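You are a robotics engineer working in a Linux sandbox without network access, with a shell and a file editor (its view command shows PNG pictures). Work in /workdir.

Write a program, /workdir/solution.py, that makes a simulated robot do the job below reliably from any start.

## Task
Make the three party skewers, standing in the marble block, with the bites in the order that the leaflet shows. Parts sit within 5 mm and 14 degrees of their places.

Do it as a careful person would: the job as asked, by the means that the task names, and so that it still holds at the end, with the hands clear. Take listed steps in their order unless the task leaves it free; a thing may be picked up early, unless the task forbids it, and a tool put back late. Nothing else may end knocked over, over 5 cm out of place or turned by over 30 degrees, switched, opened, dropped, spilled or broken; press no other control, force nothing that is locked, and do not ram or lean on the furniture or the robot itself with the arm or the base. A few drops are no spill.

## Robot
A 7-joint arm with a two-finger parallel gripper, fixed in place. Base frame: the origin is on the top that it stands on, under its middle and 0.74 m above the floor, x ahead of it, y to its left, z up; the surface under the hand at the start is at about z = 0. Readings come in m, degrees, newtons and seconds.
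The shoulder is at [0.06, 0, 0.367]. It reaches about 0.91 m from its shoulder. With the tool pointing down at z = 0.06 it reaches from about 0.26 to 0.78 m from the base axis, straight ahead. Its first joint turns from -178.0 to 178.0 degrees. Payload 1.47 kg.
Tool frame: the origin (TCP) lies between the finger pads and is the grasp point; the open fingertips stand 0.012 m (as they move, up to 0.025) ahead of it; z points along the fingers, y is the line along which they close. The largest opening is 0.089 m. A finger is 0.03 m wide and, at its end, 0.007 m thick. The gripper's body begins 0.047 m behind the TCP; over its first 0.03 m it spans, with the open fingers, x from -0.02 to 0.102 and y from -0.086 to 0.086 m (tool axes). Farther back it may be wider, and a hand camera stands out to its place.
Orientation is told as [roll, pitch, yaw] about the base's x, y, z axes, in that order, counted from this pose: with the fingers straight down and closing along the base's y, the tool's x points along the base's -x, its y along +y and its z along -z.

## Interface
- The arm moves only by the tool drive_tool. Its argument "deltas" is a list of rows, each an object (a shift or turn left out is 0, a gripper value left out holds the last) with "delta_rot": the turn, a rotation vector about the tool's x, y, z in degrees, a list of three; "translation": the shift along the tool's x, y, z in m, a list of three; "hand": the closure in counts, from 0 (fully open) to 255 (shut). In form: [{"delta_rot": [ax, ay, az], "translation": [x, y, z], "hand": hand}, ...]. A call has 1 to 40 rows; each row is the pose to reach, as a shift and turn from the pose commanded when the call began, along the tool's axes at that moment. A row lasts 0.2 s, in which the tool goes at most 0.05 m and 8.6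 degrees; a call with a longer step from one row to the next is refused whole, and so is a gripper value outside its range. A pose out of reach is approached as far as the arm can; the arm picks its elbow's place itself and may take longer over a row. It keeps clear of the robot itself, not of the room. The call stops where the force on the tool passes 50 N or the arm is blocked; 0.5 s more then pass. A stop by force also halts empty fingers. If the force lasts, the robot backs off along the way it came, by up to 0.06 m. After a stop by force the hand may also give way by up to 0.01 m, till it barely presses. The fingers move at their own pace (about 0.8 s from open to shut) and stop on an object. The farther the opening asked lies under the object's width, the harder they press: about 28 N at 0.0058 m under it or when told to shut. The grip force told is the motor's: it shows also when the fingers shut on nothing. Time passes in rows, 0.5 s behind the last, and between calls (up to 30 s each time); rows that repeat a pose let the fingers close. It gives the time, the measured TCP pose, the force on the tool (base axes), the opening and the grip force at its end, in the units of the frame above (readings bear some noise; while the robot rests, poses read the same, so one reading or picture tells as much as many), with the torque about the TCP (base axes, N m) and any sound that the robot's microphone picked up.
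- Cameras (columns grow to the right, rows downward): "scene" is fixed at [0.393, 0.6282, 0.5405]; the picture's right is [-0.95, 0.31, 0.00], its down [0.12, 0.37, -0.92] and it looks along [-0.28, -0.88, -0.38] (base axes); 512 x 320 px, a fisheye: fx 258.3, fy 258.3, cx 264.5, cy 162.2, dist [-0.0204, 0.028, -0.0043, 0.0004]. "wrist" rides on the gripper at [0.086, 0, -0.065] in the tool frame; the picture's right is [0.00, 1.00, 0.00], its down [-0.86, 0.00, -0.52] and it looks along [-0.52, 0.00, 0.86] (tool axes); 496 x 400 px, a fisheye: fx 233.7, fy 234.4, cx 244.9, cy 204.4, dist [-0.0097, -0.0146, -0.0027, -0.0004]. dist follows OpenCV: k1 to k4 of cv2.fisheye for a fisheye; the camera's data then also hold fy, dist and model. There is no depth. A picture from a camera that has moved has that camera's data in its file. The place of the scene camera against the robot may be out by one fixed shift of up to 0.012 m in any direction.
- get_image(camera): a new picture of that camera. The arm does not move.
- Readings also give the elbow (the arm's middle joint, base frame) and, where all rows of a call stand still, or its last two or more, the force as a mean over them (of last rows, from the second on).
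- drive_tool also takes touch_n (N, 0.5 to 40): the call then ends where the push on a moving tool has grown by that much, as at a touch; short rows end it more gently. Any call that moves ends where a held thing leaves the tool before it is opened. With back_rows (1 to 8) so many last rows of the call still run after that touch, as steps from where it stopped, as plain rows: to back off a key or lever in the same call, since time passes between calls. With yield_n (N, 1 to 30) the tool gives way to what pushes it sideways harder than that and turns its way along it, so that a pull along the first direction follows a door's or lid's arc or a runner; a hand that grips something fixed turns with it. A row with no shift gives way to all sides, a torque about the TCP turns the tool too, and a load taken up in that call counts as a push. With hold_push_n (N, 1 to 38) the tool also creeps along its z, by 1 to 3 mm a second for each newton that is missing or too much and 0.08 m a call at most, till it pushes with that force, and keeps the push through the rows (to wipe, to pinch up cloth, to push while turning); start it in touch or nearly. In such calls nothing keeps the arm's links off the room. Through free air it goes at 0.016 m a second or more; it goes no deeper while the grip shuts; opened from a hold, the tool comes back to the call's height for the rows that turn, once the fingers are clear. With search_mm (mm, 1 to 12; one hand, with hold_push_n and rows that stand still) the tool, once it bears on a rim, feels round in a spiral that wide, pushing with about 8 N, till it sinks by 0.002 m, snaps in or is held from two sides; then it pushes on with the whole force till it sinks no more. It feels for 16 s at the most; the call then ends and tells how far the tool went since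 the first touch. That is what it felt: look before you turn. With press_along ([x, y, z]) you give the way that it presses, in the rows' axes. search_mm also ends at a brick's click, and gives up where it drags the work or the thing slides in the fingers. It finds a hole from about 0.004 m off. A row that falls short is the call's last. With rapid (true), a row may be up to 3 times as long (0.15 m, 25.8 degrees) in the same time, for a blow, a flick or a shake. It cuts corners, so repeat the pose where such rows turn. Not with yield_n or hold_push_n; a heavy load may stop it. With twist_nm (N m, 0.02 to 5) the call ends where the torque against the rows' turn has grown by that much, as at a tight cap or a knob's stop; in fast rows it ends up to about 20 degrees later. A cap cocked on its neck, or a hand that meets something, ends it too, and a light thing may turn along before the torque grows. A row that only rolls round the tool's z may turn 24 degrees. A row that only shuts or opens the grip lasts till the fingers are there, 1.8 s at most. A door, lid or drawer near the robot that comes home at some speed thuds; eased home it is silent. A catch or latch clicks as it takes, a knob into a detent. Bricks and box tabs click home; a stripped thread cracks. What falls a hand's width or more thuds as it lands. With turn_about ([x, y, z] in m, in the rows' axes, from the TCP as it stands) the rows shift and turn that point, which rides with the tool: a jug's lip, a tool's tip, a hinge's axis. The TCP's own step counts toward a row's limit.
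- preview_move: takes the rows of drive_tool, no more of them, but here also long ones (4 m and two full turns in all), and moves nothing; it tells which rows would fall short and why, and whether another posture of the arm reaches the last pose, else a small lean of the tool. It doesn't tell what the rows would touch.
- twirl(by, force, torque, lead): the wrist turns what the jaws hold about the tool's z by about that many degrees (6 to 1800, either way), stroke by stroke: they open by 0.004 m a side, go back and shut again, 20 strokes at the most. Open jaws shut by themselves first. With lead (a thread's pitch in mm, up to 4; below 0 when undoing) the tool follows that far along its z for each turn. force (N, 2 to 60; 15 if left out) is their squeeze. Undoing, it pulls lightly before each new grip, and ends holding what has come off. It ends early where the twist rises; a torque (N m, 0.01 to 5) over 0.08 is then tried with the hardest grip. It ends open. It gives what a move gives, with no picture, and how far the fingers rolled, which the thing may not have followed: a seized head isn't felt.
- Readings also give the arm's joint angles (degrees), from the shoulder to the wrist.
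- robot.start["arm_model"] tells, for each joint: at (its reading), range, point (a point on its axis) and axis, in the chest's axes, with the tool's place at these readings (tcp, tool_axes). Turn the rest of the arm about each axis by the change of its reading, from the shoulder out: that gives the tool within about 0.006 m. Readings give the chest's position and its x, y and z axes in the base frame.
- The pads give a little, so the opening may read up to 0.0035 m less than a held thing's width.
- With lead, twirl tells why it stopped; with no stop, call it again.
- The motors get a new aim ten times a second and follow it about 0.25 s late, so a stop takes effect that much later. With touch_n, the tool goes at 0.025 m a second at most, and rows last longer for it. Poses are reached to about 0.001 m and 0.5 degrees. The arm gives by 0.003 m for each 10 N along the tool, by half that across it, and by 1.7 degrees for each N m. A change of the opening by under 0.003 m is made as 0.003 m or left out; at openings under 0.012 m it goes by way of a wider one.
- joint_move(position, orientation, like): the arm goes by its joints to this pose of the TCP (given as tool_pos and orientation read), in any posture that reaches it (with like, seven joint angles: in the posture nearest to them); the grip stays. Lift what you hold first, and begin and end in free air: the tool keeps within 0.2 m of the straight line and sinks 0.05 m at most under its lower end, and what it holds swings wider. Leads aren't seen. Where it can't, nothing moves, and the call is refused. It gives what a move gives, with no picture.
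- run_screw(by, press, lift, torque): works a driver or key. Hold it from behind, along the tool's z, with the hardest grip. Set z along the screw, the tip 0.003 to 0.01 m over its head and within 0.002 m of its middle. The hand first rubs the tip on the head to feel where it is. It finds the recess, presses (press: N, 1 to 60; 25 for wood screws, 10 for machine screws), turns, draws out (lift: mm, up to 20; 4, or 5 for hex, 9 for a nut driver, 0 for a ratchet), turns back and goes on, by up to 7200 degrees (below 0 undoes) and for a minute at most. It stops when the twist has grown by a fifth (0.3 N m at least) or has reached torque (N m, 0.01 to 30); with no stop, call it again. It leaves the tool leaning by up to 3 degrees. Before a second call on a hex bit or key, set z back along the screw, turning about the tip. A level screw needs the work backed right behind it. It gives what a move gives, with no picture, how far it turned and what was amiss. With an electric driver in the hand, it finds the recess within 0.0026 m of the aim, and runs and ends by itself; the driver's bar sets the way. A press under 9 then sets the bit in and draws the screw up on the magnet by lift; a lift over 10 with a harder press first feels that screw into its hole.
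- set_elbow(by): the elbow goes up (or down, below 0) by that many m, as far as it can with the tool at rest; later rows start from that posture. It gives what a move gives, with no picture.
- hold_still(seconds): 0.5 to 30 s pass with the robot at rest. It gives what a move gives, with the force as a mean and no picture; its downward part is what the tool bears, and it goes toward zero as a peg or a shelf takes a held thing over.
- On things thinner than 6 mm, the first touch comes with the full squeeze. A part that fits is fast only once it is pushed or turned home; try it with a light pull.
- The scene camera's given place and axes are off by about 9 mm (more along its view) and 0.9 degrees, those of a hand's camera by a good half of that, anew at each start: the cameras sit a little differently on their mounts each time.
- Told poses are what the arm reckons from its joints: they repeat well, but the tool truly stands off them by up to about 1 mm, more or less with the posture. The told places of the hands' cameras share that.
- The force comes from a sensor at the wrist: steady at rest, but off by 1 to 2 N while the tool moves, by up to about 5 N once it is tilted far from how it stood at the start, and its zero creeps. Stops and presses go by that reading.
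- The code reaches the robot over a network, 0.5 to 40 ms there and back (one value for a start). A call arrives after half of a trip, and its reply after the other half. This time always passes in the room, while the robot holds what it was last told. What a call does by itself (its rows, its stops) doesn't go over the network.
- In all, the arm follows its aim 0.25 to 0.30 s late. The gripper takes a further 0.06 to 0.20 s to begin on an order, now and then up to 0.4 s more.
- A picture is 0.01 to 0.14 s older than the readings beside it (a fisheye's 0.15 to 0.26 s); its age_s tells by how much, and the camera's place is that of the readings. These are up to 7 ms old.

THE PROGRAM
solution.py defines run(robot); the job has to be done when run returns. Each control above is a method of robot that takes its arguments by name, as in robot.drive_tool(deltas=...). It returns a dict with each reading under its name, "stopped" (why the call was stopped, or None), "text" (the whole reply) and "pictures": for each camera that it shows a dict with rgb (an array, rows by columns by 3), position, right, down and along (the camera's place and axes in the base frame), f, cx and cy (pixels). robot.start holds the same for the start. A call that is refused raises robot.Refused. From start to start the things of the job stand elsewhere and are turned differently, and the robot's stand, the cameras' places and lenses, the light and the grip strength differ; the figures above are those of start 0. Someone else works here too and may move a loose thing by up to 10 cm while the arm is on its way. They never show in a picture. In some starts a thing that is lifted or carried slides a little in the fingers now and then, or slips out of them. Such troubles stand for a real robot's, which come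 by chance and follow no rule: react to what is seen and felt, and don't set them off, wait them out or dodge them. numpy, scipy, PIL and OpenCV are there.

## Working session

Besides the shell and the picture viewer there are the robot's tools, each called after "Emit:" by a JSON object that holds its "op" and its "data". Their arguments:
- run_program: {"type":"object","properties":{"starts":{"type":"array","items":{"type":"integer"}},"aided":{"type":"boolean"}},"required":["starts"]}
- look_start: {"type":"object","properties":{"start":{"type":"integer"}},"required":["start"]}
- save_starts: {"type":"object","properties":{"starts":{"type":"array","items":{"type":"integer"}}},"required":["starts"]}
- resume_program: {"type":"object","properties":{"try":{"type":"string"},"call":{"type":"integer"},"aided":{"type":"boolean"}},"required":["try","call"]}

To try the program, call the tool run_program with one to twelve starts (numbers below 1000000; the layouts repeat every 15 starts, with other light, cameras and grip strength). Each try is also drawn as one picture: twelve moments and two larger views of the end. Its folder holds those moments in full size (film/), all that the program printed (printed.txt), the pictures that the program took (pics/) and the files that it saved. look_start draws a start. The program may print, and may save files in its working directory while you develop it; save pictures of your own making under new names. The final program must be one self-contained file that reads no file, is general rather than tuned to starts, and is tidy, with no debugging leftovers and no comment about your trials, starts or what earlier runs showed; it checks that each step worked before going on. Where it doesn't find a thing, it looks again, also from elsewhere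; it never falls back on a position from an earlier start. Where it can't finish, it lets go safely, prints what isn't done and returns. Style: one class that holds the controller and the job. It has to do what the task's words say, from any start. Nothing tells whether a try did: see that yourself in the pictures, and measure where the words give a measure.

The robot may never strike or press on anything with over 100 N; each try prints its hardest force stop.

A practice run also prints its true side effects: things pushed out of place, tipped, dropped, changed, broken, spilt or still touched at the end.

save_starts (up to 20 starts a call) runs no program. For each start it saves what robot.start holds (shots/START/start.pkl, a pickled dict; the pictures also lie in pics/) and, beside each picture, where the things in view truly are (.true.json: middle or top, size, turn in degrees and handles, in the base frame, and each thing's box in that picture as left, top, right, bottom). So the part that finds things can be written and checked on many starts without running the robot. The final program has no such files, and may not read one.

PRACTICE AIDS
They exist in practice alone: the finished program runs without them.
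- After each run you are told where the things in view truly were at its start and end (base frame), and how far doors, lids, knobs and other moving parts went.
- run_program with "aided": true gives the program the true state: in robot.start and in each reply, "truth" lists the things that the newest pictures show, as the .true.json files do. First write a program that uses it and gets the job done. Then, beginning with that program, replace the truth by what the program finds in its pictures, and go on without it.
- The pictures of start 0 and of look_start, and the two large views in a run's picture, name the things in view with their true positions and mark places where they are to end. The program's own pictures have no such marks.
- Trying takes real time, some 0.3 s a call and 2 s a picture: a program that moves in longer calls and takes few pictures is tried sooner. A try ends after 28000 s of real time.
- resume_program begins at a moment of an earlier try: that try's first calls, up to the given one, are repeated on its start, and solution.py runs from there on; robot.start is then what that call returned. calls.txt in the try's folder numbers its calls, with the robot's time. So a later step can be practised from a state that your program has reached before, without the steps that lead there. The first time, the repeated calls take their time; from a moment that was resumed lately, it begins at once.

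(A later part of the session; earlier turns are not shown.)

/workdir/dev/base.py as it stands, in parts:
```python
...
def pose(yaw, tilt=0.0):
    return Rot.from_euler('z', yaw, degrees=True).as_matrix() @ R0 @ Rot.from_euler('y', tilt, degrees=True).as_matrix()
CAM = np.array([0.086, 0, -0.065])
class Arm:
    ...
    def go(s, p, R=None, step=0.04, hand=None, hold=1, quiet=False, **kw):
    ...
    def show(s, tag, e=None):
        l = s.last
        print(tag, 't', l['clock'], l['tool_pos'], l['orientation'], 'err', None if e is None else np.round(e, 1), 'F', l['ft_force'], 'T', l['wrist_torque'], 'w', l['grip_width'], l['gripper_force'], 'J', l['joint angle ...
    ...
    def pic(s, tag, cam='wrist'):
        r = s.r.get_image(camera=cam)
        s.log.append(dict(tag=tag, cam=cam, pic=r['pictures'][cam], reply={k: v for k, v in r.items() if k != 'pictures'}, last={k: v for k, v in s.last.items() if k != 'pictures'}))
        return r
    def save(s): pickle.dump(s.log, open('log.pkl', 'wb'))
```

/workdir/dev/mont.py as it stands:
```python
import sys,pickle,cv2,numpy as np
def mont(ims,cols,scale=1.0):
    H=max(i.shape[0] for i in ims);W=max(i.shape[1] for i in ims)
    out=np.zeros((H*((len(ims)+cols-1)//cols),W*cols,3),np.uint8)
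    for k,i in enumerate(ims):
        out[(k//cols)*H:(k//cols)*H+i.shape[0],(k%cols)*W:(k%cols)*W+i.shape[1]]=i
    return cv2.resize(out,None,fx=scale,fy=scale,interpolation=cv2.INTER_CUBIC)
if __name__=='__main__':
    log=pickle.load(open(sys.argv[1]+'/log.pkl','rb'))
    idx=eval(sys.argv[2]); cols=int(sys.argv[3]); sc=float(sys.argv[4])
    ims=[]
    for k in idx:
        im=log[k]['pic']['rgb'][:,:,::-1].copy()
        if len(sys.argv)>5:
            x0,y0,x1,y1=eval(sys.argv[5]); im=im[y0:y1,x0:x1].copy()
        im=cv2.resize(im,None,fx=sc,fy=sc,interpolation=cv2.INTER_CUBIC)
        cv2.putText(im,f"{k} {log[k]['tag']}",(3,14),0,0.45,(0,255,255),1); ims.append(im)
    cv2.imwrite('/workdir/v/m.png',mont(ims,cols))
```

View /workdir/v/a.png

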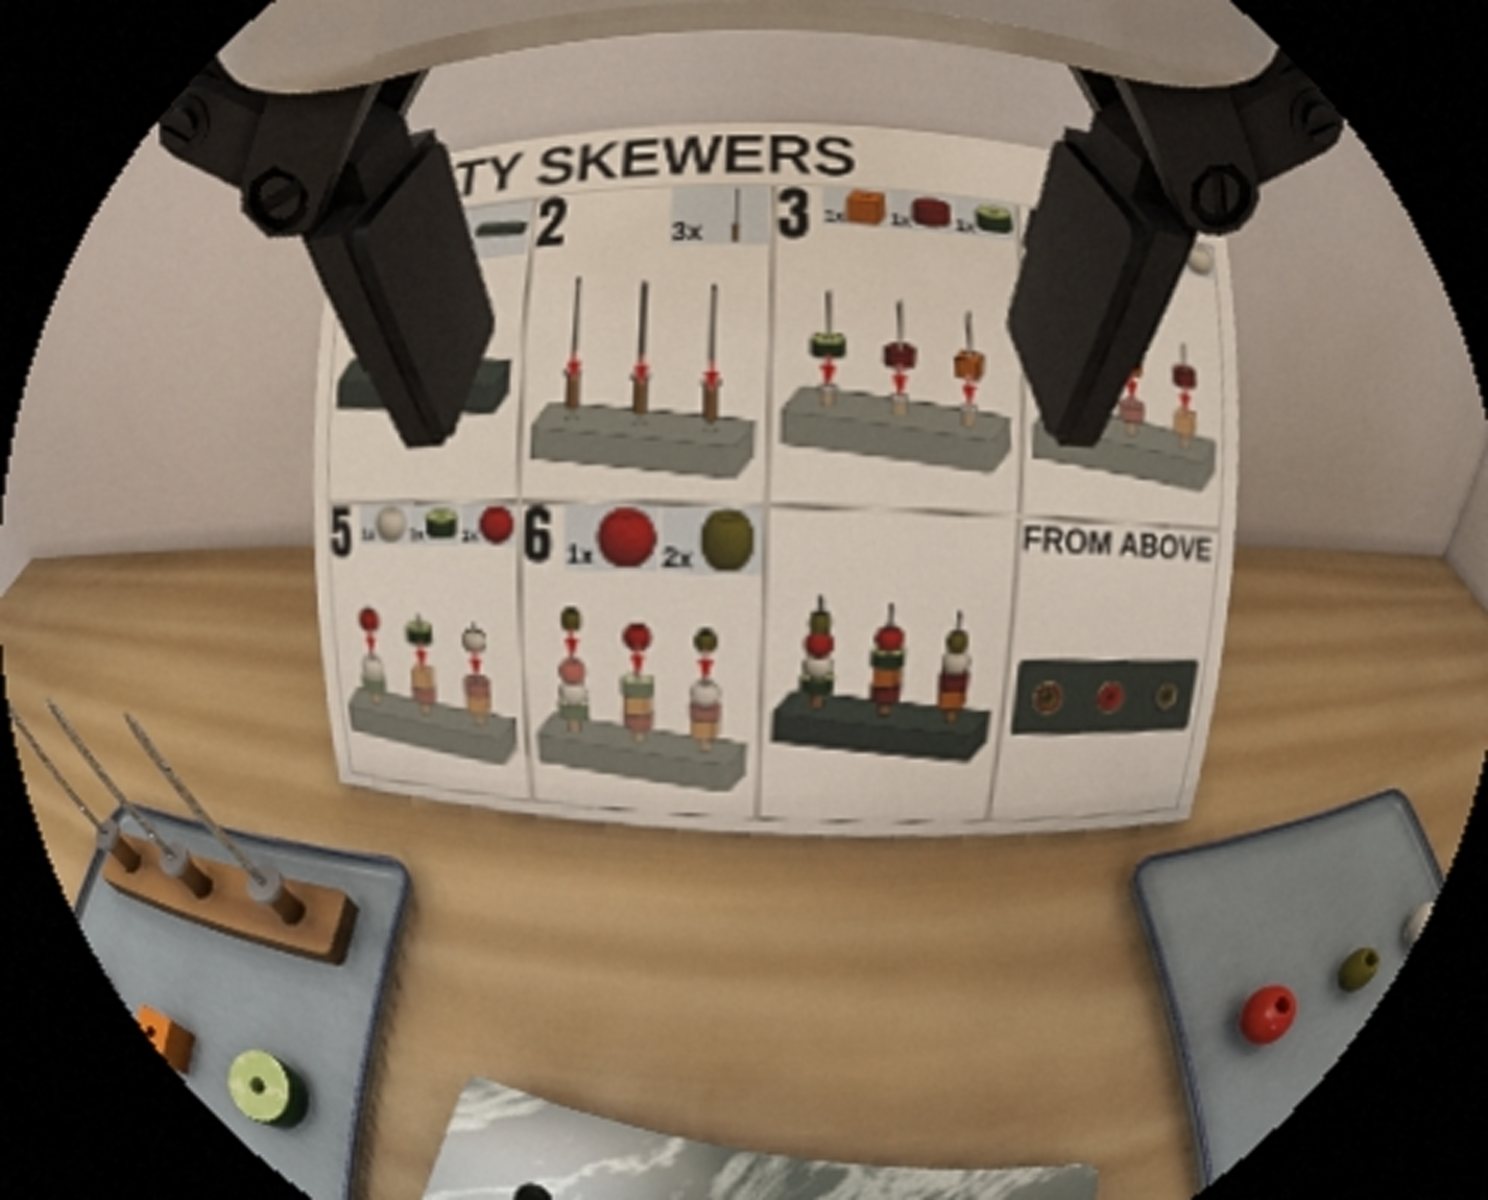

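View /workdir/v/m.png

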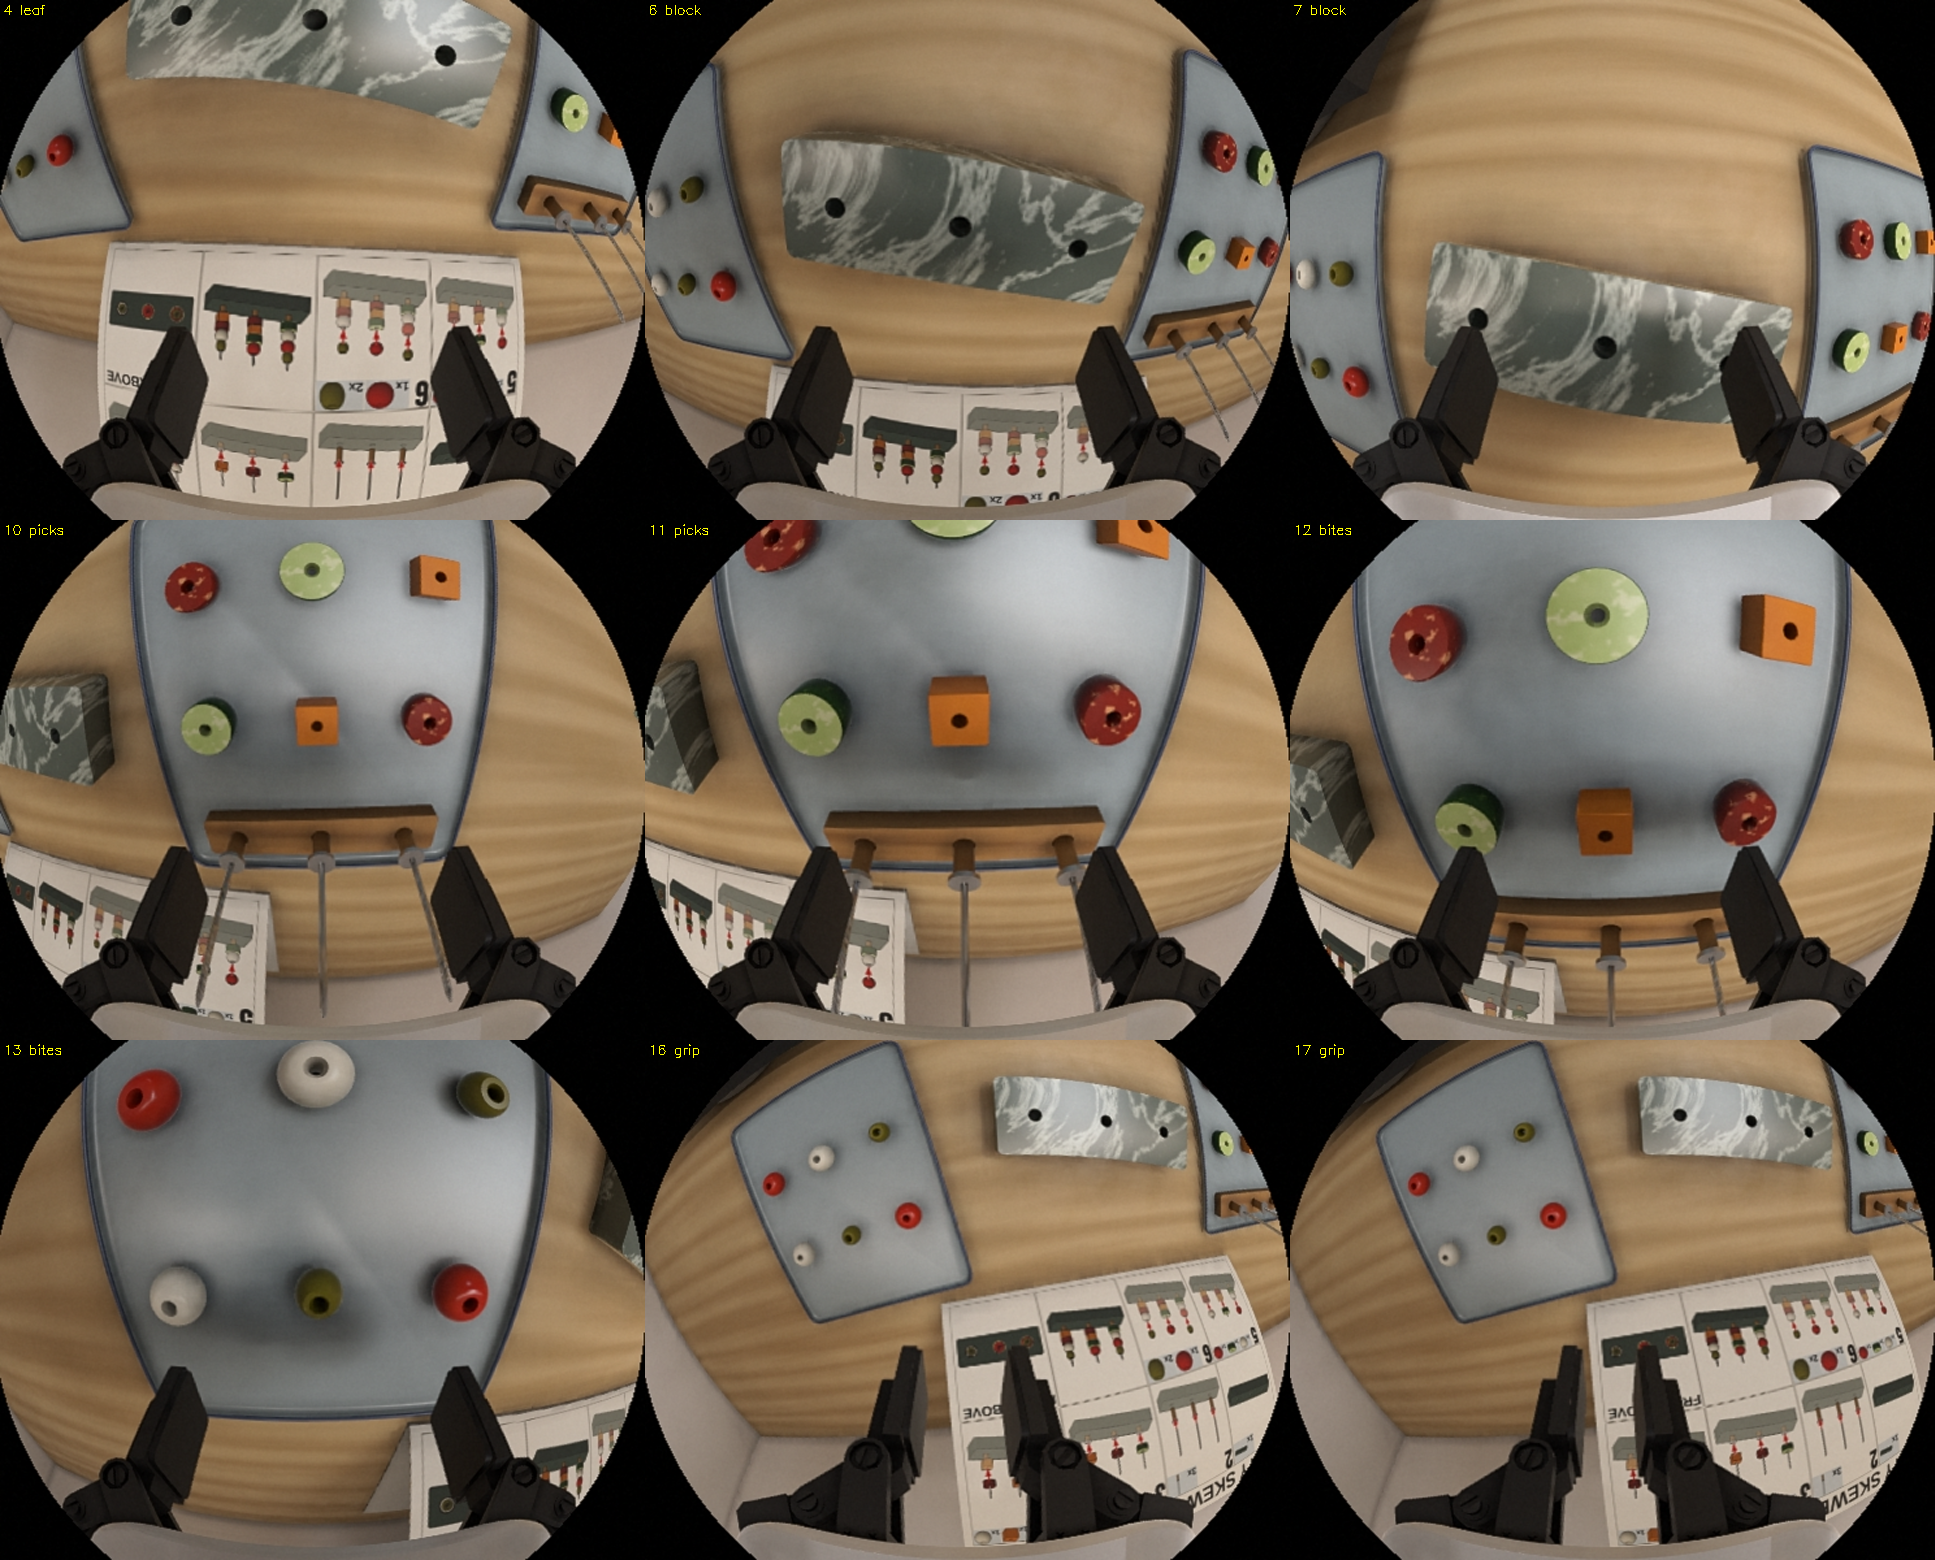

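```bash
cd /workdir && python3 dev/mont.py runs/004_start0 "[5,8,14,19]" 2 1.8; cp v/m.png v/m1.png
cat > dev/cam.py <<'EOF'
import numpy as np, cv2
class Cam:
    def __init__(s, pic):
        s.rgb = pic['rgb']; s.pos = np.array(pic['position'], float)
        R = np.array([pic['right'], pic['down'], pic['along']], float).T
        u, _, vt = np.linalg.svd(R); s.R = u @ vt
        s.f = np.array([pic['f'], pic['fy']]); s.c = np.array([pic['cx'], pic['cy']]); s.k = np.array(pic['dist'])
    def project(s, P):
        q = (np.asarray(P, float) - s.pos) @ s.R
        r = np.hypot(q[..., 0], q[..., 1]) + 1e-12
        t = np.arctan2(r, q[..., 2]); t2 = t * t
        td = t * (1 + t2 * (s.k[0] + t2 * (s.k[1] + t2 * (s.k[2] + t2 * s.k[3]))))
        return q[..., :2] * (td / r)[..., None] * s.f + s.c
    def rays(s, uv):
        m = (np.asarray(uv, float) - s.c) / s.f
        td = np.hypot(m[..., 0], m[..., 1]) + 1e-12; t = td.copy()
        for _ in range(8):
            t2 = t * t; t = td / (1 + t2 * (s.k[0] + t2 * (s.k[1] + t2 * (s.k[2] + t2 * s.k[3]))))
        q = np.concatenate([m * (np.sin(t) / td)[..., None], np.cos(t)[..., None]], -1)
        return q @ s.R.T
    def at_z(s, uv, z):
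        d = s.rays(uv); return s.pos + d * ((z - s.pos[2]) / d[..., 2])[..., None]
    def plane(s, o, ex, ey, w, h, res):
        xs = (np.arange(int(w / res)) + .5) * res - w / 2; ys = (np.arange(int(h / res)) + .5) * res - h / 2
        P = np.array(o) + xs[None, :, None] * np.array(ex) + ys[:, None, None] * np.array(ey)
        uv = s.project(P).astype(np.float32)
        return cv2.remap(s.rgb, uv[..., 0], uv[..., 1], cv2.INTER_CUBIC)
def tri(cams, uvs):
    A = np.zeros((3, 3)); b = np.zeros(3)
    for c, uv in zip(cams, uvs):
        d = c.rays(np.array(uv, float)); M = np.eye(3) - np.outer(d, d); A += M; b += M @ c.pos
    return np.linalg.solve(A, b)
EOF
python3 - <<'EOF'
import sys; sys.path.insert(0,'dev')
from cam import *; from mont import mont
import pickle
log=pickle.load(open('runs/004_start0/log.pkl','rb'))
C=[Cam(l['pic']) for l in log]
ims=[]
def grid(im,res,step=0.01):
    im=im[:,:,::-1].copy(); h,w=im.shape[:2]
    for k in range(-30,31):
        x=int(w/2+k*step/res); y=int(h/2+k*step/res)
        cv2.line(im,(x,0),(x,8),(0,255,255)); cv2.line(im,(0,y),(8,y),(0,255,255))
    return im
# side views of middle pick on plane x=0.391
for k in (9,10,11,12):
    ims.append(grid(C[k].plane([0.391,0.617,0.075],[0,-1,0],[0,0,-1],0.06,0.16,0.0002),0.0002))
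for k,p in ((12,[0.221,0.612,0.02]),(7,[0.284,0.358,0.032])):
    ims.append(grid(C[k].plane(p,[0,1,0],[1,0,0],0.06,0.06,0.0002),0.0002))
cv2.imwrite('v/a.png',mont(ims,6))
EOF
```

```text
(no output)
```

View /workdir/v/m1.png

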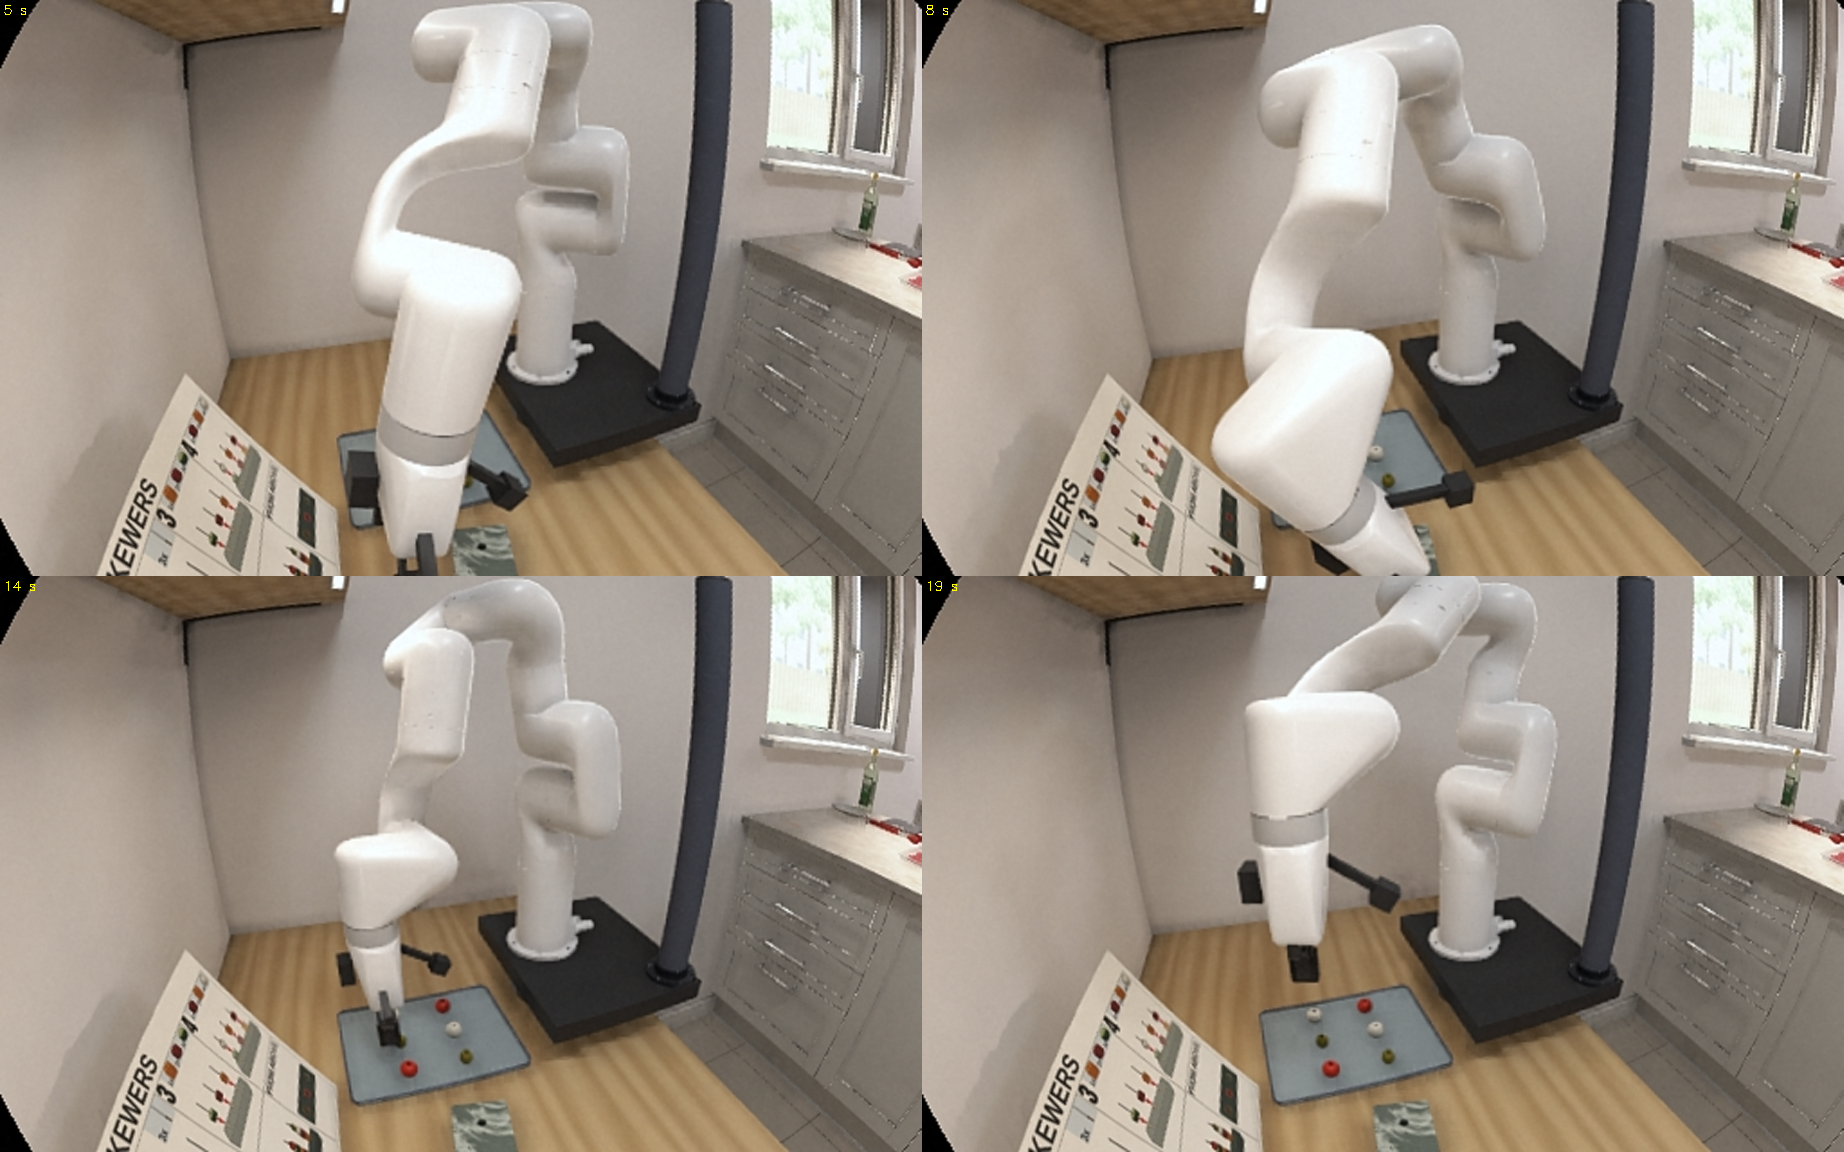

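View /workdir/v/a.png

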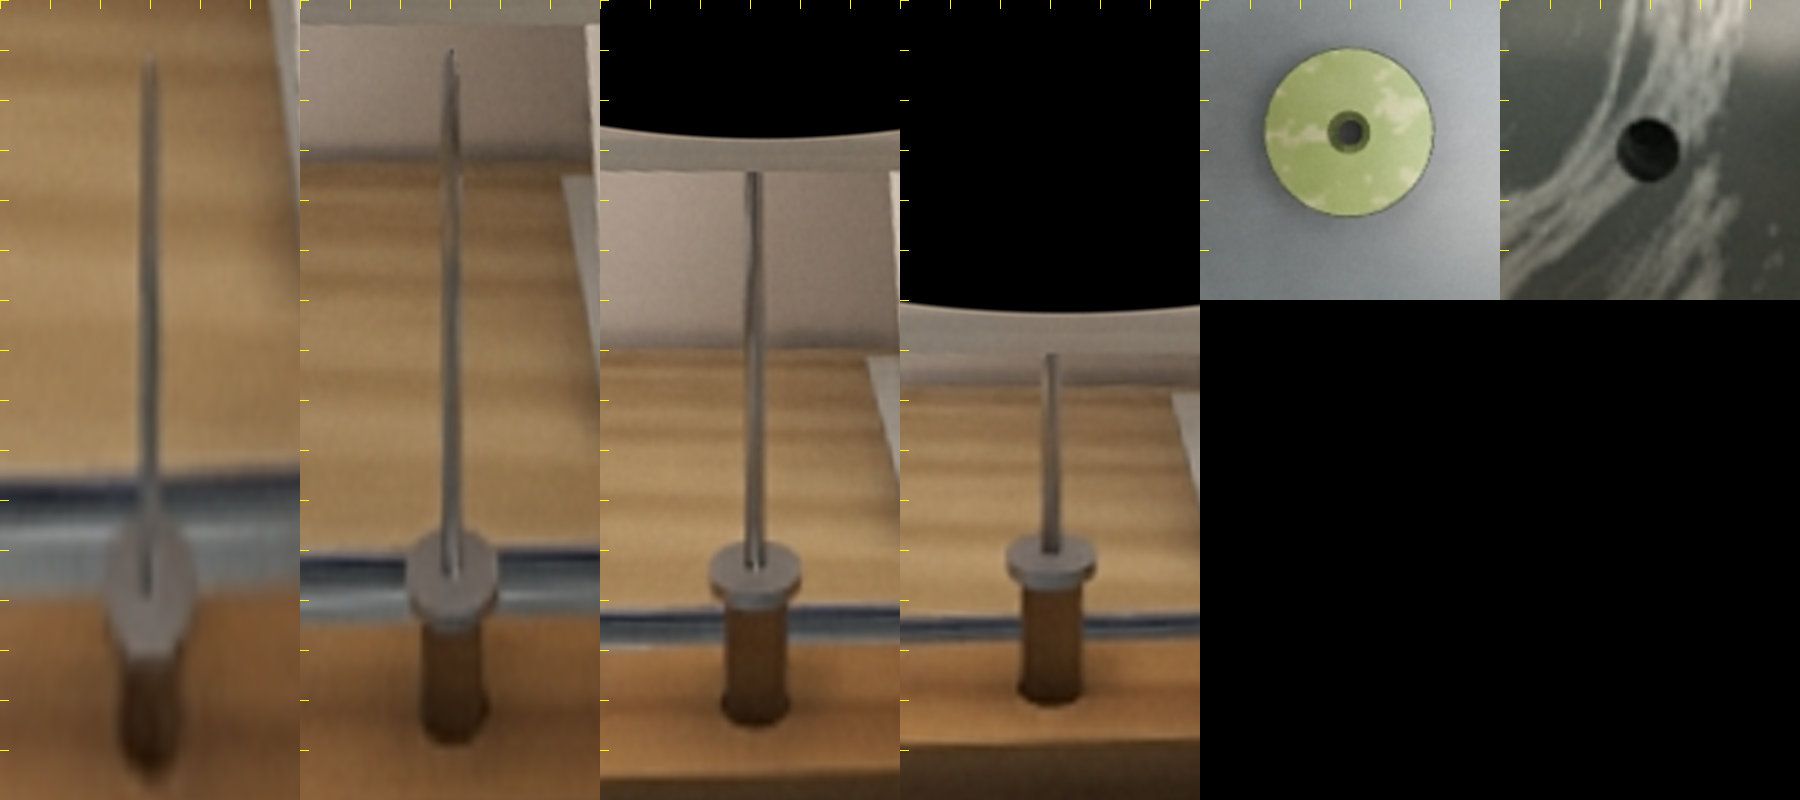

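```bash
cd /workdir && cat > dev/e2.py <<'EOF'
def run(robot):
    a = Arm(robot)
    c = np.array([0.284, 0.358, 0.032])
    for yaw, tilt, h in ((0, 0, .12), (0, 30, .12), (50, 30, .14), (100, 25, .12), (100, 0, .16), (150, 25, .14), (50, 5, .14), (-50, 10, .14), (-50, 30, .1)):
        R = pose(yaw, tilt)
        axis = R @ np.array([-0.52, 0, 0.86]); cam = c - axis * (h + .06)
        p = cam - R @ CAM
        a.go(p, R, hold=2); a.pic('cal')
        print(a.last["joints allow a turn about the tool's z of"] if "joints allow a turn about the tool's z of" in a.last else None)
    print('fine')
    for p, R in (([0.30, 0.36, 0.12], pose(0, 30)), ([0.33, 0.45, 0.17], pose(10, 0))):
        p = np.array(p)
        a.go(p, R)
        for k in range(5): a.go(p, R, hold=0)
        for k in range(6):
            a.last = robot.drive_tool(deltas=[dict(translation=[0, 0.0003, 0])]); a.show('step')
        for k in range(6):
            a.last = robot.drive_tool(deltas=[dict(translation=[-0.0003, 0, 0])]); a.show('step')
        for k in range(6):
            a.last = robot.drive_tool(deltas=[dict(translation=(a.R.T @ [0, 0, -0.005]).tolist())]); a.show('down')
        a.last = robot.hold_still(seconds=1); a.show('still')
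    a.save()
EOF
cat dev/base.py dev/e2.py > solution.py
```

```text
(no output)
```

Emit:
{"op": "run_program", "data": {"starts": [0]}}

```text
start 0: the program ran to its end; ended at 61 s after 68 calls; force stops 0; side effects: none; picture: runs/005_start0/film.png
truly, at the start (base frame, m): marble block middle [0.284, 0.358, 0.016], turned -101.0 degrees; party pick middle [0.389, 0.677, 0.074], turned -88.0 degrees; cucumber chunk middle [0.221, 0.612, 0.012], turned -88.0 degrees; mozzarella pearl middle [0.25, 0.082, 0.015], turned -89.0 degrees; pierced tomato middle [0.251, 0.016, 0.016], turned -89.0 degrees; queen olive middle [0.249, 0.148, 0.015], turned -89.0 degrees; party pick middle [0.391, 0.617, 0.074], turned -88.0 degrees; salami chunk middle [0.223, 0.546, 0.012], turned -88.0 degrees; cheddar cube middle [0.219, 0.677, 0.014], turned -88.0 degrees; cucumber chunk middle [0.308, 0.548, 0.012], turned -88.0 degrees; pierced tomato middle [0.339, 0.149, 0.016], turned -89.0 degrees; party pick middle [0.393, 0.557, 0.074], turned -88.0 degrees; cheddar cube middle [0.306, 0.614, 0.014], turned -88.0 degrees; salami chunk middle [0.304, 0.68, 0.012], turned -88.0 degrees; mozzarella pearl middle [0.341, 0.017, 0.015], turned -89.0 degrees; queen olive middle [0.34, 0.083, 0.015], turned -89.0 degrees
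truly, at the end (base frame, m): marble block middle [0.284, 0.358, 0.016], turned -101.0 degrees; party pick middle [0.389, 0.677, 0.074], turned -88.0 degrees; cucumber chunk middle [0.221, 0.612, 0.012], turned -88.0 degrees; queen olive middle [0.249, 0.148, 0.015], turned -89.0 degrees; party pick middle [0.391, 0.617, 0.074], turned -88.0 degrees; salami chunk middle [0.223, 0.546, 0.012], turned -88.0 degrees; cheddar cube middle [0.219, 0.677, 0.014], turned -88.0 degrees; cucumber chunk middle [0.308, 0.548, 0.012], turned -88.0 degrees; pierced tomato middle [0.339, 0.149, 0.016], turned -89.0 degrees; party pick middle [0.393, 0.557, 0.074], turned -88.0 degrees; cheddar cube middle [0.306, 0.614, 0.014], turned -88.0 degrees; salami chunk middle [0.304, 0.68, 0.012], turned -88.0 degrees; mozzarella pearl middle [0.341, 0.017, 0.015], turned -89.0 degrees; queen olive middle [0.34, 0.083, 0.015], turned -89.0 degrees; pick tray middle [0.291, 0.614, 0.009], turned -88.0 degrees; party skewers leaflet middle [0.559, 0.354, 0.133], turned -93.0 degrees
-0.01, 0.01] w 0.0887 0.1 J [-4.7, 81.0, 91.5, 108.2, -80.8, 89.0, -86.5] None []
step t 50.5 [0.3294, 0.4517, 0.1707] [-0.4, 0.2, 9.9] err None F [0.0, -0.2, -0.1] T [0.02, 0.0, 0.01] w 0.0887 0.1 J [-4.7, 81.0, 91.5, 108.2, -80.8, 89.0, -86.5] None []
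step t 51.3 [0.3294, 0.4517, 0.1707] [-0.4, 0.2, 9.9] err None F [0.1, -0.2, -0.2] T [0.02, 0.02, 0.01] w 0.0887 0.1 J [-4.7, 81.0, 91.5, 108.2, -80.8, 89.0, -86.5] None []
step t 52.0 [0.3307, 0.4522, 0.1705] [-0.4, 0.2, 9.9] err None F [0.4, 0.0, -0.1] T [-0.01, 0.06, 0.01] w 0.0887 0.0 J [-4.6, 81.0, 91.4, 107.9, -80.8, 89.0, -86.7] None []
step t 52.8 [0.3307, 0.4522, 0.1705] [-0.4, 0.2, 9.9] err None F [0.3, 0.0, -0.2] T [-0.01, 0.05, 0.01] w 0.0887 0.1 J [-4.6, 81.0, 91.4, 107.9, -80.8, 89.0, -86.7] None []
step t 53.6 [0.3307, 0.4522, 0.1705] [-0.4, 0.2, 9.9] err None F [0.3, 0.2, -0.3] T [-0.03, 0.04, 0.01] w 0.0887 0.0 J [-4.6, 81.0, 91.4, 107.9, -80.8, 89.0, -86.7] None []
step t 54.3 [0.3307, 0.4522, 0.1705] [-0.4, 0.2, 9.9] err None F [0.4, 0.1, -0.2] T [-0.03, 0.06, 0.01] w 0.0887 0.0 J [-4.6, 81.0, 91.4, 107.9, -80.8, 89.0, -86.7] None []
step t 55.1 [0.3318, 0.4519, 0.1704] [-0.4, 0.2, 9.9] err None F [0.6, -0.1, -0.3] T [0.0, 0.08, 0.01] w 0.0887 0.1 J [-4.7, 81.0, 91.4, 107.8, -80.8, 89.0, -86.8] None []
down t 55.9 [0.3319, 0.4522, 0.165] [-0.4, 0.2, 9.9] err None F [0.5, -0.1, -0.6] T [0.01, 0.07, 0.0] w 0.0887 0.0 J [-4.7, 81.3, 90.8, 107.9, -81.2, 88.5, -86.8] None []
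down t 56.6 [0.332, 0.4524, 0.1605] [-0.4, 0.2, 9.9] err None F [0.6, 0.0, -0.3] T [-0.01, 0.1, 0.0] w 0.0887 0.1 J [-4.6, 81.4, 90.3, 107.9, -81.6, 88.0, -86.8] None []
down t 57.4 [0.3317, 0.4525, 0.1552] [-0.4, 0.2, 9.9] err None F [-0.1, 0.1, -0.2] T [-0.02, -0.01, 0.01] w 0.0887 0.1 J [-4.5, 81.7, 89.7, 108.0, -82.0, 87.5, -86.7] None []
down t 58.1 [0.3307, 0.4522, 0.1499] [-0.4, 0.2, 9.9] err None F [0.4, 0.4, -0.2] T [-0.07, 0.06, 0.01] w 0.0887 0.2 J [-4.6, 81.9, 89.1, 108.3, -82.4, 87.0, -86.5] None []
down t 58.9 [0.3312, 0.4525, 0.1455] [-0.4, 0.2, 9.9] err None F [0.1, 0.2, -0.2] T [-0.03, 0.02, 0.0] w 0.0887 0.0 J [-4.5, 83.1, 89.2, 108.2, -83.5, 87.5, -86.5] None []
down t 59.7 [0.3315, 0.4527, 0.1398] [-0.4, 0.2, 9.9] err None F [-0.2, 0.2, -0.3] T [-0.03, -0.03, 0.01] w 0.0887 0.1 J [-4.5, 83.3, 88.6, 108.2, -83.9, 87.0, -86.4] None []
still t 61.2 [0.3315, 0.4527, 0.14] [-0.4, 0.2, 9.9] err None F [0.0, 0.1, -0.3] T [-0.02, -0.01, 0.01] w 0.0887 0.1 J [-4.5, 83.3, 88.6, 108.2, -83.9, 87.0, -86.4] None []
```

```bash
cd /workdir && cut -c1-200 runs/005_start0/printed.txt | sed 's/w 0.0887 0.[0-9]//; s/None \[\]//' | head -52; python3 dev/mont.py runs/005_start0 "range(9)" 3 1.0
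```

```text
go t 2.2 [0.2767, 0.3578, 0.1215] [0.0, 0.0, 0.0] err [ 0.3 -0.2 -0.3] F [0.1, 0.2, -0.1] T [-0.03, 0.02, 0.0]  J [52.4, 13.6, 6.1, 139.8, -3.2, 26.7, -118.9] 
[330.0, -60.0]
go t 4.0 [0.3224, 0.3579, 0.114] [0.2, 30.1, 0.3] err [ 0.1 -0.1  0.4] F [-0.2, 0.1, 0.1] T [-0.03, -0.06, 0.02]  J [35.5, 31.1, 9.7, 113.4, 18.4, 59.2, -148.3] 
[350.0, -80.0]
go t 6.4 [0.3084, 0.3875, 0.1338] [0.0, 30.0, 49.9] err [0.  0.5 0.1] F [0.3, 0.0, 0.5] T [0.02, 0.0, -0.03]  J [44.4, 37.8, 13.7, 97.4, -4.7, 75.6, -170.0] 
[360.0, -40.0]
go t 8.8 [0.2782, 0.3884, 0.1163] [0.0, 25.1, 100.0] err [-0.4 -0.2 -0.3] F [-0.2, -0.3, 0.0] T [0.05, -0.04, 0.01]  J [13.4, 55.3, 64.6, 108.5, -57.8, 84.0, -175.4] 
[360.0, 0.0]
go t 10.6 [0.2886, 0.3297, 0.1562] [-0.2, 0.2, 99.7] err [-0.3 -0.3  0. ] F [0.0, -0.2, 0.2] T [0.03, 0.01, 0.01]  J [-29.0, 65.9, 89.3, 136.4, -73.5, 72.6, -175.0] 
[360.0, 0.0]
go t 11.6 [0.2842, 0.3348, 0.1517] [-1.3, 3.6, 105.7] err [ 25.2 -37.7  15.1] F [-0.7, -0.1, 0.2] T [0.02, -0.09, 0.01]  J [-23.9, 86.4, 94.7, 134.2, -85.2, 94.6, -175.3] 
[350.0, 0.0]
go t 14.0 [0.2787, 0.3512, 0.1403] [-0.3, 4.9, 50.1] err [ 0.2 -0.2  0.1] F [-0.2, 0.2, -0.2] T [-0.04, -0.03, 0.01]  J [-20.4, 86.0, 92.1, 129.0, -81.6, 91.9, -121.4] 
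[330.0, -50.0]
go t 17.6 [0.2845, 0.3578, 0.1403] [-0.2, 10.0, -50.1] err [-0.   0.5 -0.2] F [0.1, 0.2, -0.1] T [-0.04, 0.01, 0.02]  J [-29.6, 86.7, 89.7, 134.0, -83.3, 78.6, -26.1] 
[200.0, -150.0]
go t 19.2 [0.3089, 0.3277, 0.0936] [0.0, 29.9, -50.0] err [ 0.  -0.6  0.1] F [0.3, 0.0, 0.0] T [-0.02, 0.02, 0.05]  J [-47.3, 99.1, 78.5, 134.9, -83.5, 66.5, -46.0] 
[310.0, -130.0]
fine
go t 21.4 [0.2997, 0.3607, 0.1205] [0.3, 30.2, 0.1] err [-0.3  0.7  0.5] F [0.4, 0.1, 0.1] T [-0.02, 0.02, 0.01]  J [-21.8, 94.5, 87.8, 112.3, -64.8, 89.2, -89.7] 
go t 22.1 [0.3003, 0.3593, 0.1193] [0.1, 29.8, -0.1] err [ 0.3 -0.7 -0.7] F [-0.1, -0.2, 0.3] T [0.0, -0.06, 0.0]  J [-22.0, 94.3, 87.7, 112.6, -65.1, 89.1, -89.5] 
go t 23.1 [0.3005, 0.3605, 0.1205] [-0.1, 30.1, 0.3] err [0.5 0.5 0.5] F [0.1, 0.1, 0.1] T [-0.02, -0.04, 0.02]  J [-21.4, 94.2, 87.8, 111.9, -64.7, 89.5, -90.0] 
go t 23.8 [0.2991, 0.36, 0.1194] [-0.1, 30.0, -0.2] err [-0.9  0.  -0.6] F [0.3, -0.3, -0.4] T [0.03, 0.04, -0.01]  J [-21.8, 94.3, 87.6, 112.4, -64.8, 89.1, -89.5] 
go t 24.6 [0.3002, 0.3596, 0.1205] [0.0, 30.1, -0.2] err [ 0.2 -0.4  0.5] F [0.3, -0.4, -0.3] T [0.04, 0.04, -0.02]  J [-21.8, 95.2, 88.3, 112.3, -65.4, 90.0, -89.2] 
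go t 25.4 [0.3002, 0.3596, 0.1205] [-0.1, 30.0, -0.2] err [ 0.2 -0.4  0.5] F [0.4, -0.3, -0.5] T [0.03, 0.05, -0.02]  J [-21.8, 95.2, 88.2, 112.3, -65.4, 90.0, -89.2] 
step t 26.1 [0.3002, 0.3606, 0.1204] [-0.1, 30.0, -0.2] err None F [0.4, -0.1, -0.4] T [-0.01, 0.05, 0.0]  J [-21.6, 95.1, 88.3, 112.0, -65.4, 90.0, -89.3] 
step t 26.9 [0.3002, 0.3605, 0.1204] [-0.1, 30.0, -0.2] err None F [0.4, -0.2, -0.2] T [0.01, 0.05, -0.01]  J [-21.6, 95.1, 88.2, 112.1, -65.4, 90.0, -89.3] 
step t 27.6 [0.3002, 0.3605, 0.1204] [-0.1, 30.0, -0.2] err None F [0.2, -0.1, -0.3] T [0.0, 0.02, 0.0]  J [-21.6, 95.1, 88.2, 112.1, -65.4, 90.0, -89.3] 
step t 28.4 [0.3002, 0.3605, 0.1204] [-0.1, 30.0, -0.2] err None F [0.2, -0.1, -0.4] T [-0.01, 0.02, 0.0]  J [-21.6, 95.1, 88.2, 112.1, -65.4, 90.0, -89.3] 
step t 29.2 [0.3007, 0.3617, 0.1205] [-0.1, 30.0, -0.2] err None F [0.2, 0.1, -0.5] T [-0.03, 0.04, 0.02]  J [-21.4, 95.1, 88.3, 111.8, -65.4, 90.0, -89.3] 
step t 29.9 [0.2996, 0.3621, 0.1203] [-0.1, 30.0, -0.2] err None F [0.0, 0.1, -0.3] T [-0.02, 0.0, 0.02]  J [-21.4, 95.1, 88.2, 112.0, -65.4, 89.9, -89.2] 
step t 30.7 [0.3008, 0.3616, 0.1195] [-0.1, 30.0, -0.2] err None F [0.1, -0.2, -0.1] T [0.01, 0.0, 0.0]  J [-21.4, 95.1, 88.1, 111.8, -65.4, 89.9, -89.3] 
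step t 31.4 [0.3007, 0.3616, 0.1195] [-0.1, 30.0, -0.2] err None F [-0.3, -0.2, -0.2] T [0.01, -0.05, 0.0]  J [-21.4, 95.1, 88.1, 111.9, -65.4, 89.9, -89.3] 
step t 32.2 [0.3007, 0.3616, 0.1195] [-0.1, 30.0, -0.2] err None F [0.0, 0.0, 0.0] T [-0.02, -0.03, 0.02]  J [-21.4, 95.1, 88.1, 111.9, -65.4, 89.9, -89.3] 
step t 33.0 [0.3007, 0.3616, 0.1195] [-0.1, 30.0, -0.2] err None F [-0.3, 0.2, 0.0] T [-0.05, -0.06, 0.03]  J [-21.4, 95.1, 88.1, 111.9, -65.4, 89.9, -89.3] 
step t 33.7 [0.3011, 0.3621, 0.1195] [-0.1, 30.0, -0.1] err None F [-0.3, 0.3, -0.1] T [-0.06, -0.05, 0.03]  J [-21.3, 95.1, 88.1, 111.7, -65.4, 89.9, -89.4] 
step t 34.5 [0.3012, 0.362, 0.1194] [-0.1, 30.0, -0.2] err None F [-0.4, 0.2, 0.0] T [-0.04, -0.07, 0.02]  J [-21.3, 95.1, 88.1, 111.7, -65.4, 89.9, -89.4] 
down t 35.3 [0.3015, 0.3619, 0.1136] [-0.1, 30.1, -0.2] err None F [0.5, 0.3, -0.2] T [-0.05, 0.05, 0.04]  J [-21.3, 95.3, 87.5, 111.6, -65.8, 89.5, -89.7] 
down t 36.0 [0.3015, 0.362, 0.1092] [-0.1, 30.0, -0.1] err None F [0.1, 0.0, -0.1] T [-0.02, -0.01, 0.01]  J [-21.3, 95.5, 87.0, 111.5, -66.2, 89.1, -89.9] 
down t 36.8 [0.3015, 0.3621, 0.104] [-0.1, 30.0, -0.1] err None F [0.0, 0.1, 0.1] T [-0.03, -0.02, 0.02]  J [-21.2, 95.7, 86.4, 111.4, -66.6, 88.7, -90.2] 
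down t 37.5 [0.3017, 0.3624, 0.0988] [-0.1, 30.0, -0.1] err None F [-0.3, 0.2, -0.1] T [-0.04, -0.06, 0.02]  J [-21.2, 95.9, 85.8, 111.3, -67.0, 88.2, -90.4] 
down t 38.3 [0.3018, 0.3623, 0.0943] [-0.1, 30.1, -0.2] err None F [-0.1, 0.2, 0.1] T [-0.06, -0.05, 0.03]  J [-21.2, 96.1, 85.2, 111.2, -67.3, 87.9, -90.6] 
down t 39.1 [0.3016, 0.3623, 0.089] [-0.1, 30.0, -0.2] err None F [0.2, 0.2, -0.7] T [-0.04, 0.05, 0.03]  J [-21.1, 96.3, 84.6, 111.1, -67.7, 87.4, -90.8] 
still t 40.6 [0.3016, 0.3623, 0.0892] [-0.1, 30.0, -0.2] err None F [0.3, 0.1, -0.7] T [-0.03, 0.06, 0.02]  J [-21.1, 96.3, 84.7, 111.1, -67.7, 87.4, -90.8] 
go t 42.1 [0.3297, 0.4499, 0.1709] [0.2, -0.1, 10.2] err [-0.3 -0.1  0.9] F [-0.3, -0.5, 0.3] T [0.07, -0.05, 0.0]  J [-5.6, 81.4, 91.8, 109.1, -81.4, 88.7, -86.6] 
go t 42.9 [0.3297, 0.4499, 0.1696] [-0.2, 0.1, 10.2] err [-0.3 -0.1 -0.4] F [-0.5, 0.0, 0.0] T [-0.01, -0.07, 0.01]  J [-5.2, 81.4, 91.6, 108.7, -81.2, 88.9, -86.7] 
go t 43.7 [0.3301, 0.4496, 0.1695] [0.2, -0.1, 9.7] err [ 0.1 -0.4 -0.5] F [-0.1, -0.4, -0.4] T [0.03, -0.02, 0.01]  J [-5.7, 81.4, 91.6, 109.2, -81.5, 88.5, -86.2] 
go t 44.4 [0.33, 0.4497, 0.1704] [0.0, -0.1, 9.9] err [ 0.  -0.3  0.4] F [0.2, 0.2, -0.7] T [-0.04, 0.03, 0.0]  J [-5.5, 81.3, 91.7, 109.0, -81.3, 88.7, -86.4] 
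go t 45.2 [0.33, 0.4504, 0.1697] [0.0, -0.1, 10.4] err [ 0.   0.4 -0.3] F [0.0, -0.1, -0.7] T [0.01, -0.01, 0.0]  J [-5.4, 81.3, 91.5, 108.9, -81.3, 88.6, -86.9] 
go t 46.0 [0.33, 0.4505, 0.1703] [-0.4, 0.2, 9.9] err [0.  0.5 0.3] F [-0.3, 0.0, -0.2] T [0.0, -0.04, 0.0]  J [-5.0, 81.1, 91.6, 108.3, -80.9, 89.0, -86.5] 
step t 46.7 [0.33, 0.4504, 0.1703] [-0.4, 0.2, 9.9] err None F [0.0, 0.0, -0.1] T [-0.01, -0.01, 0.01]  J [-5.0, 81.1, 91.5, 108.3, -80.9, 89.0, -86.6] 
step t 47.5 [0.33, 0.4504, 0.1703] [-0.4, 0.2, 9.9] err None F [-0.1, 0.1, -0.3] T [-0.01, -0.02, 0.01]  J [-5.0, 81.1, 91.5, 108.3, -80.9, 89.0, -86.6] 
```

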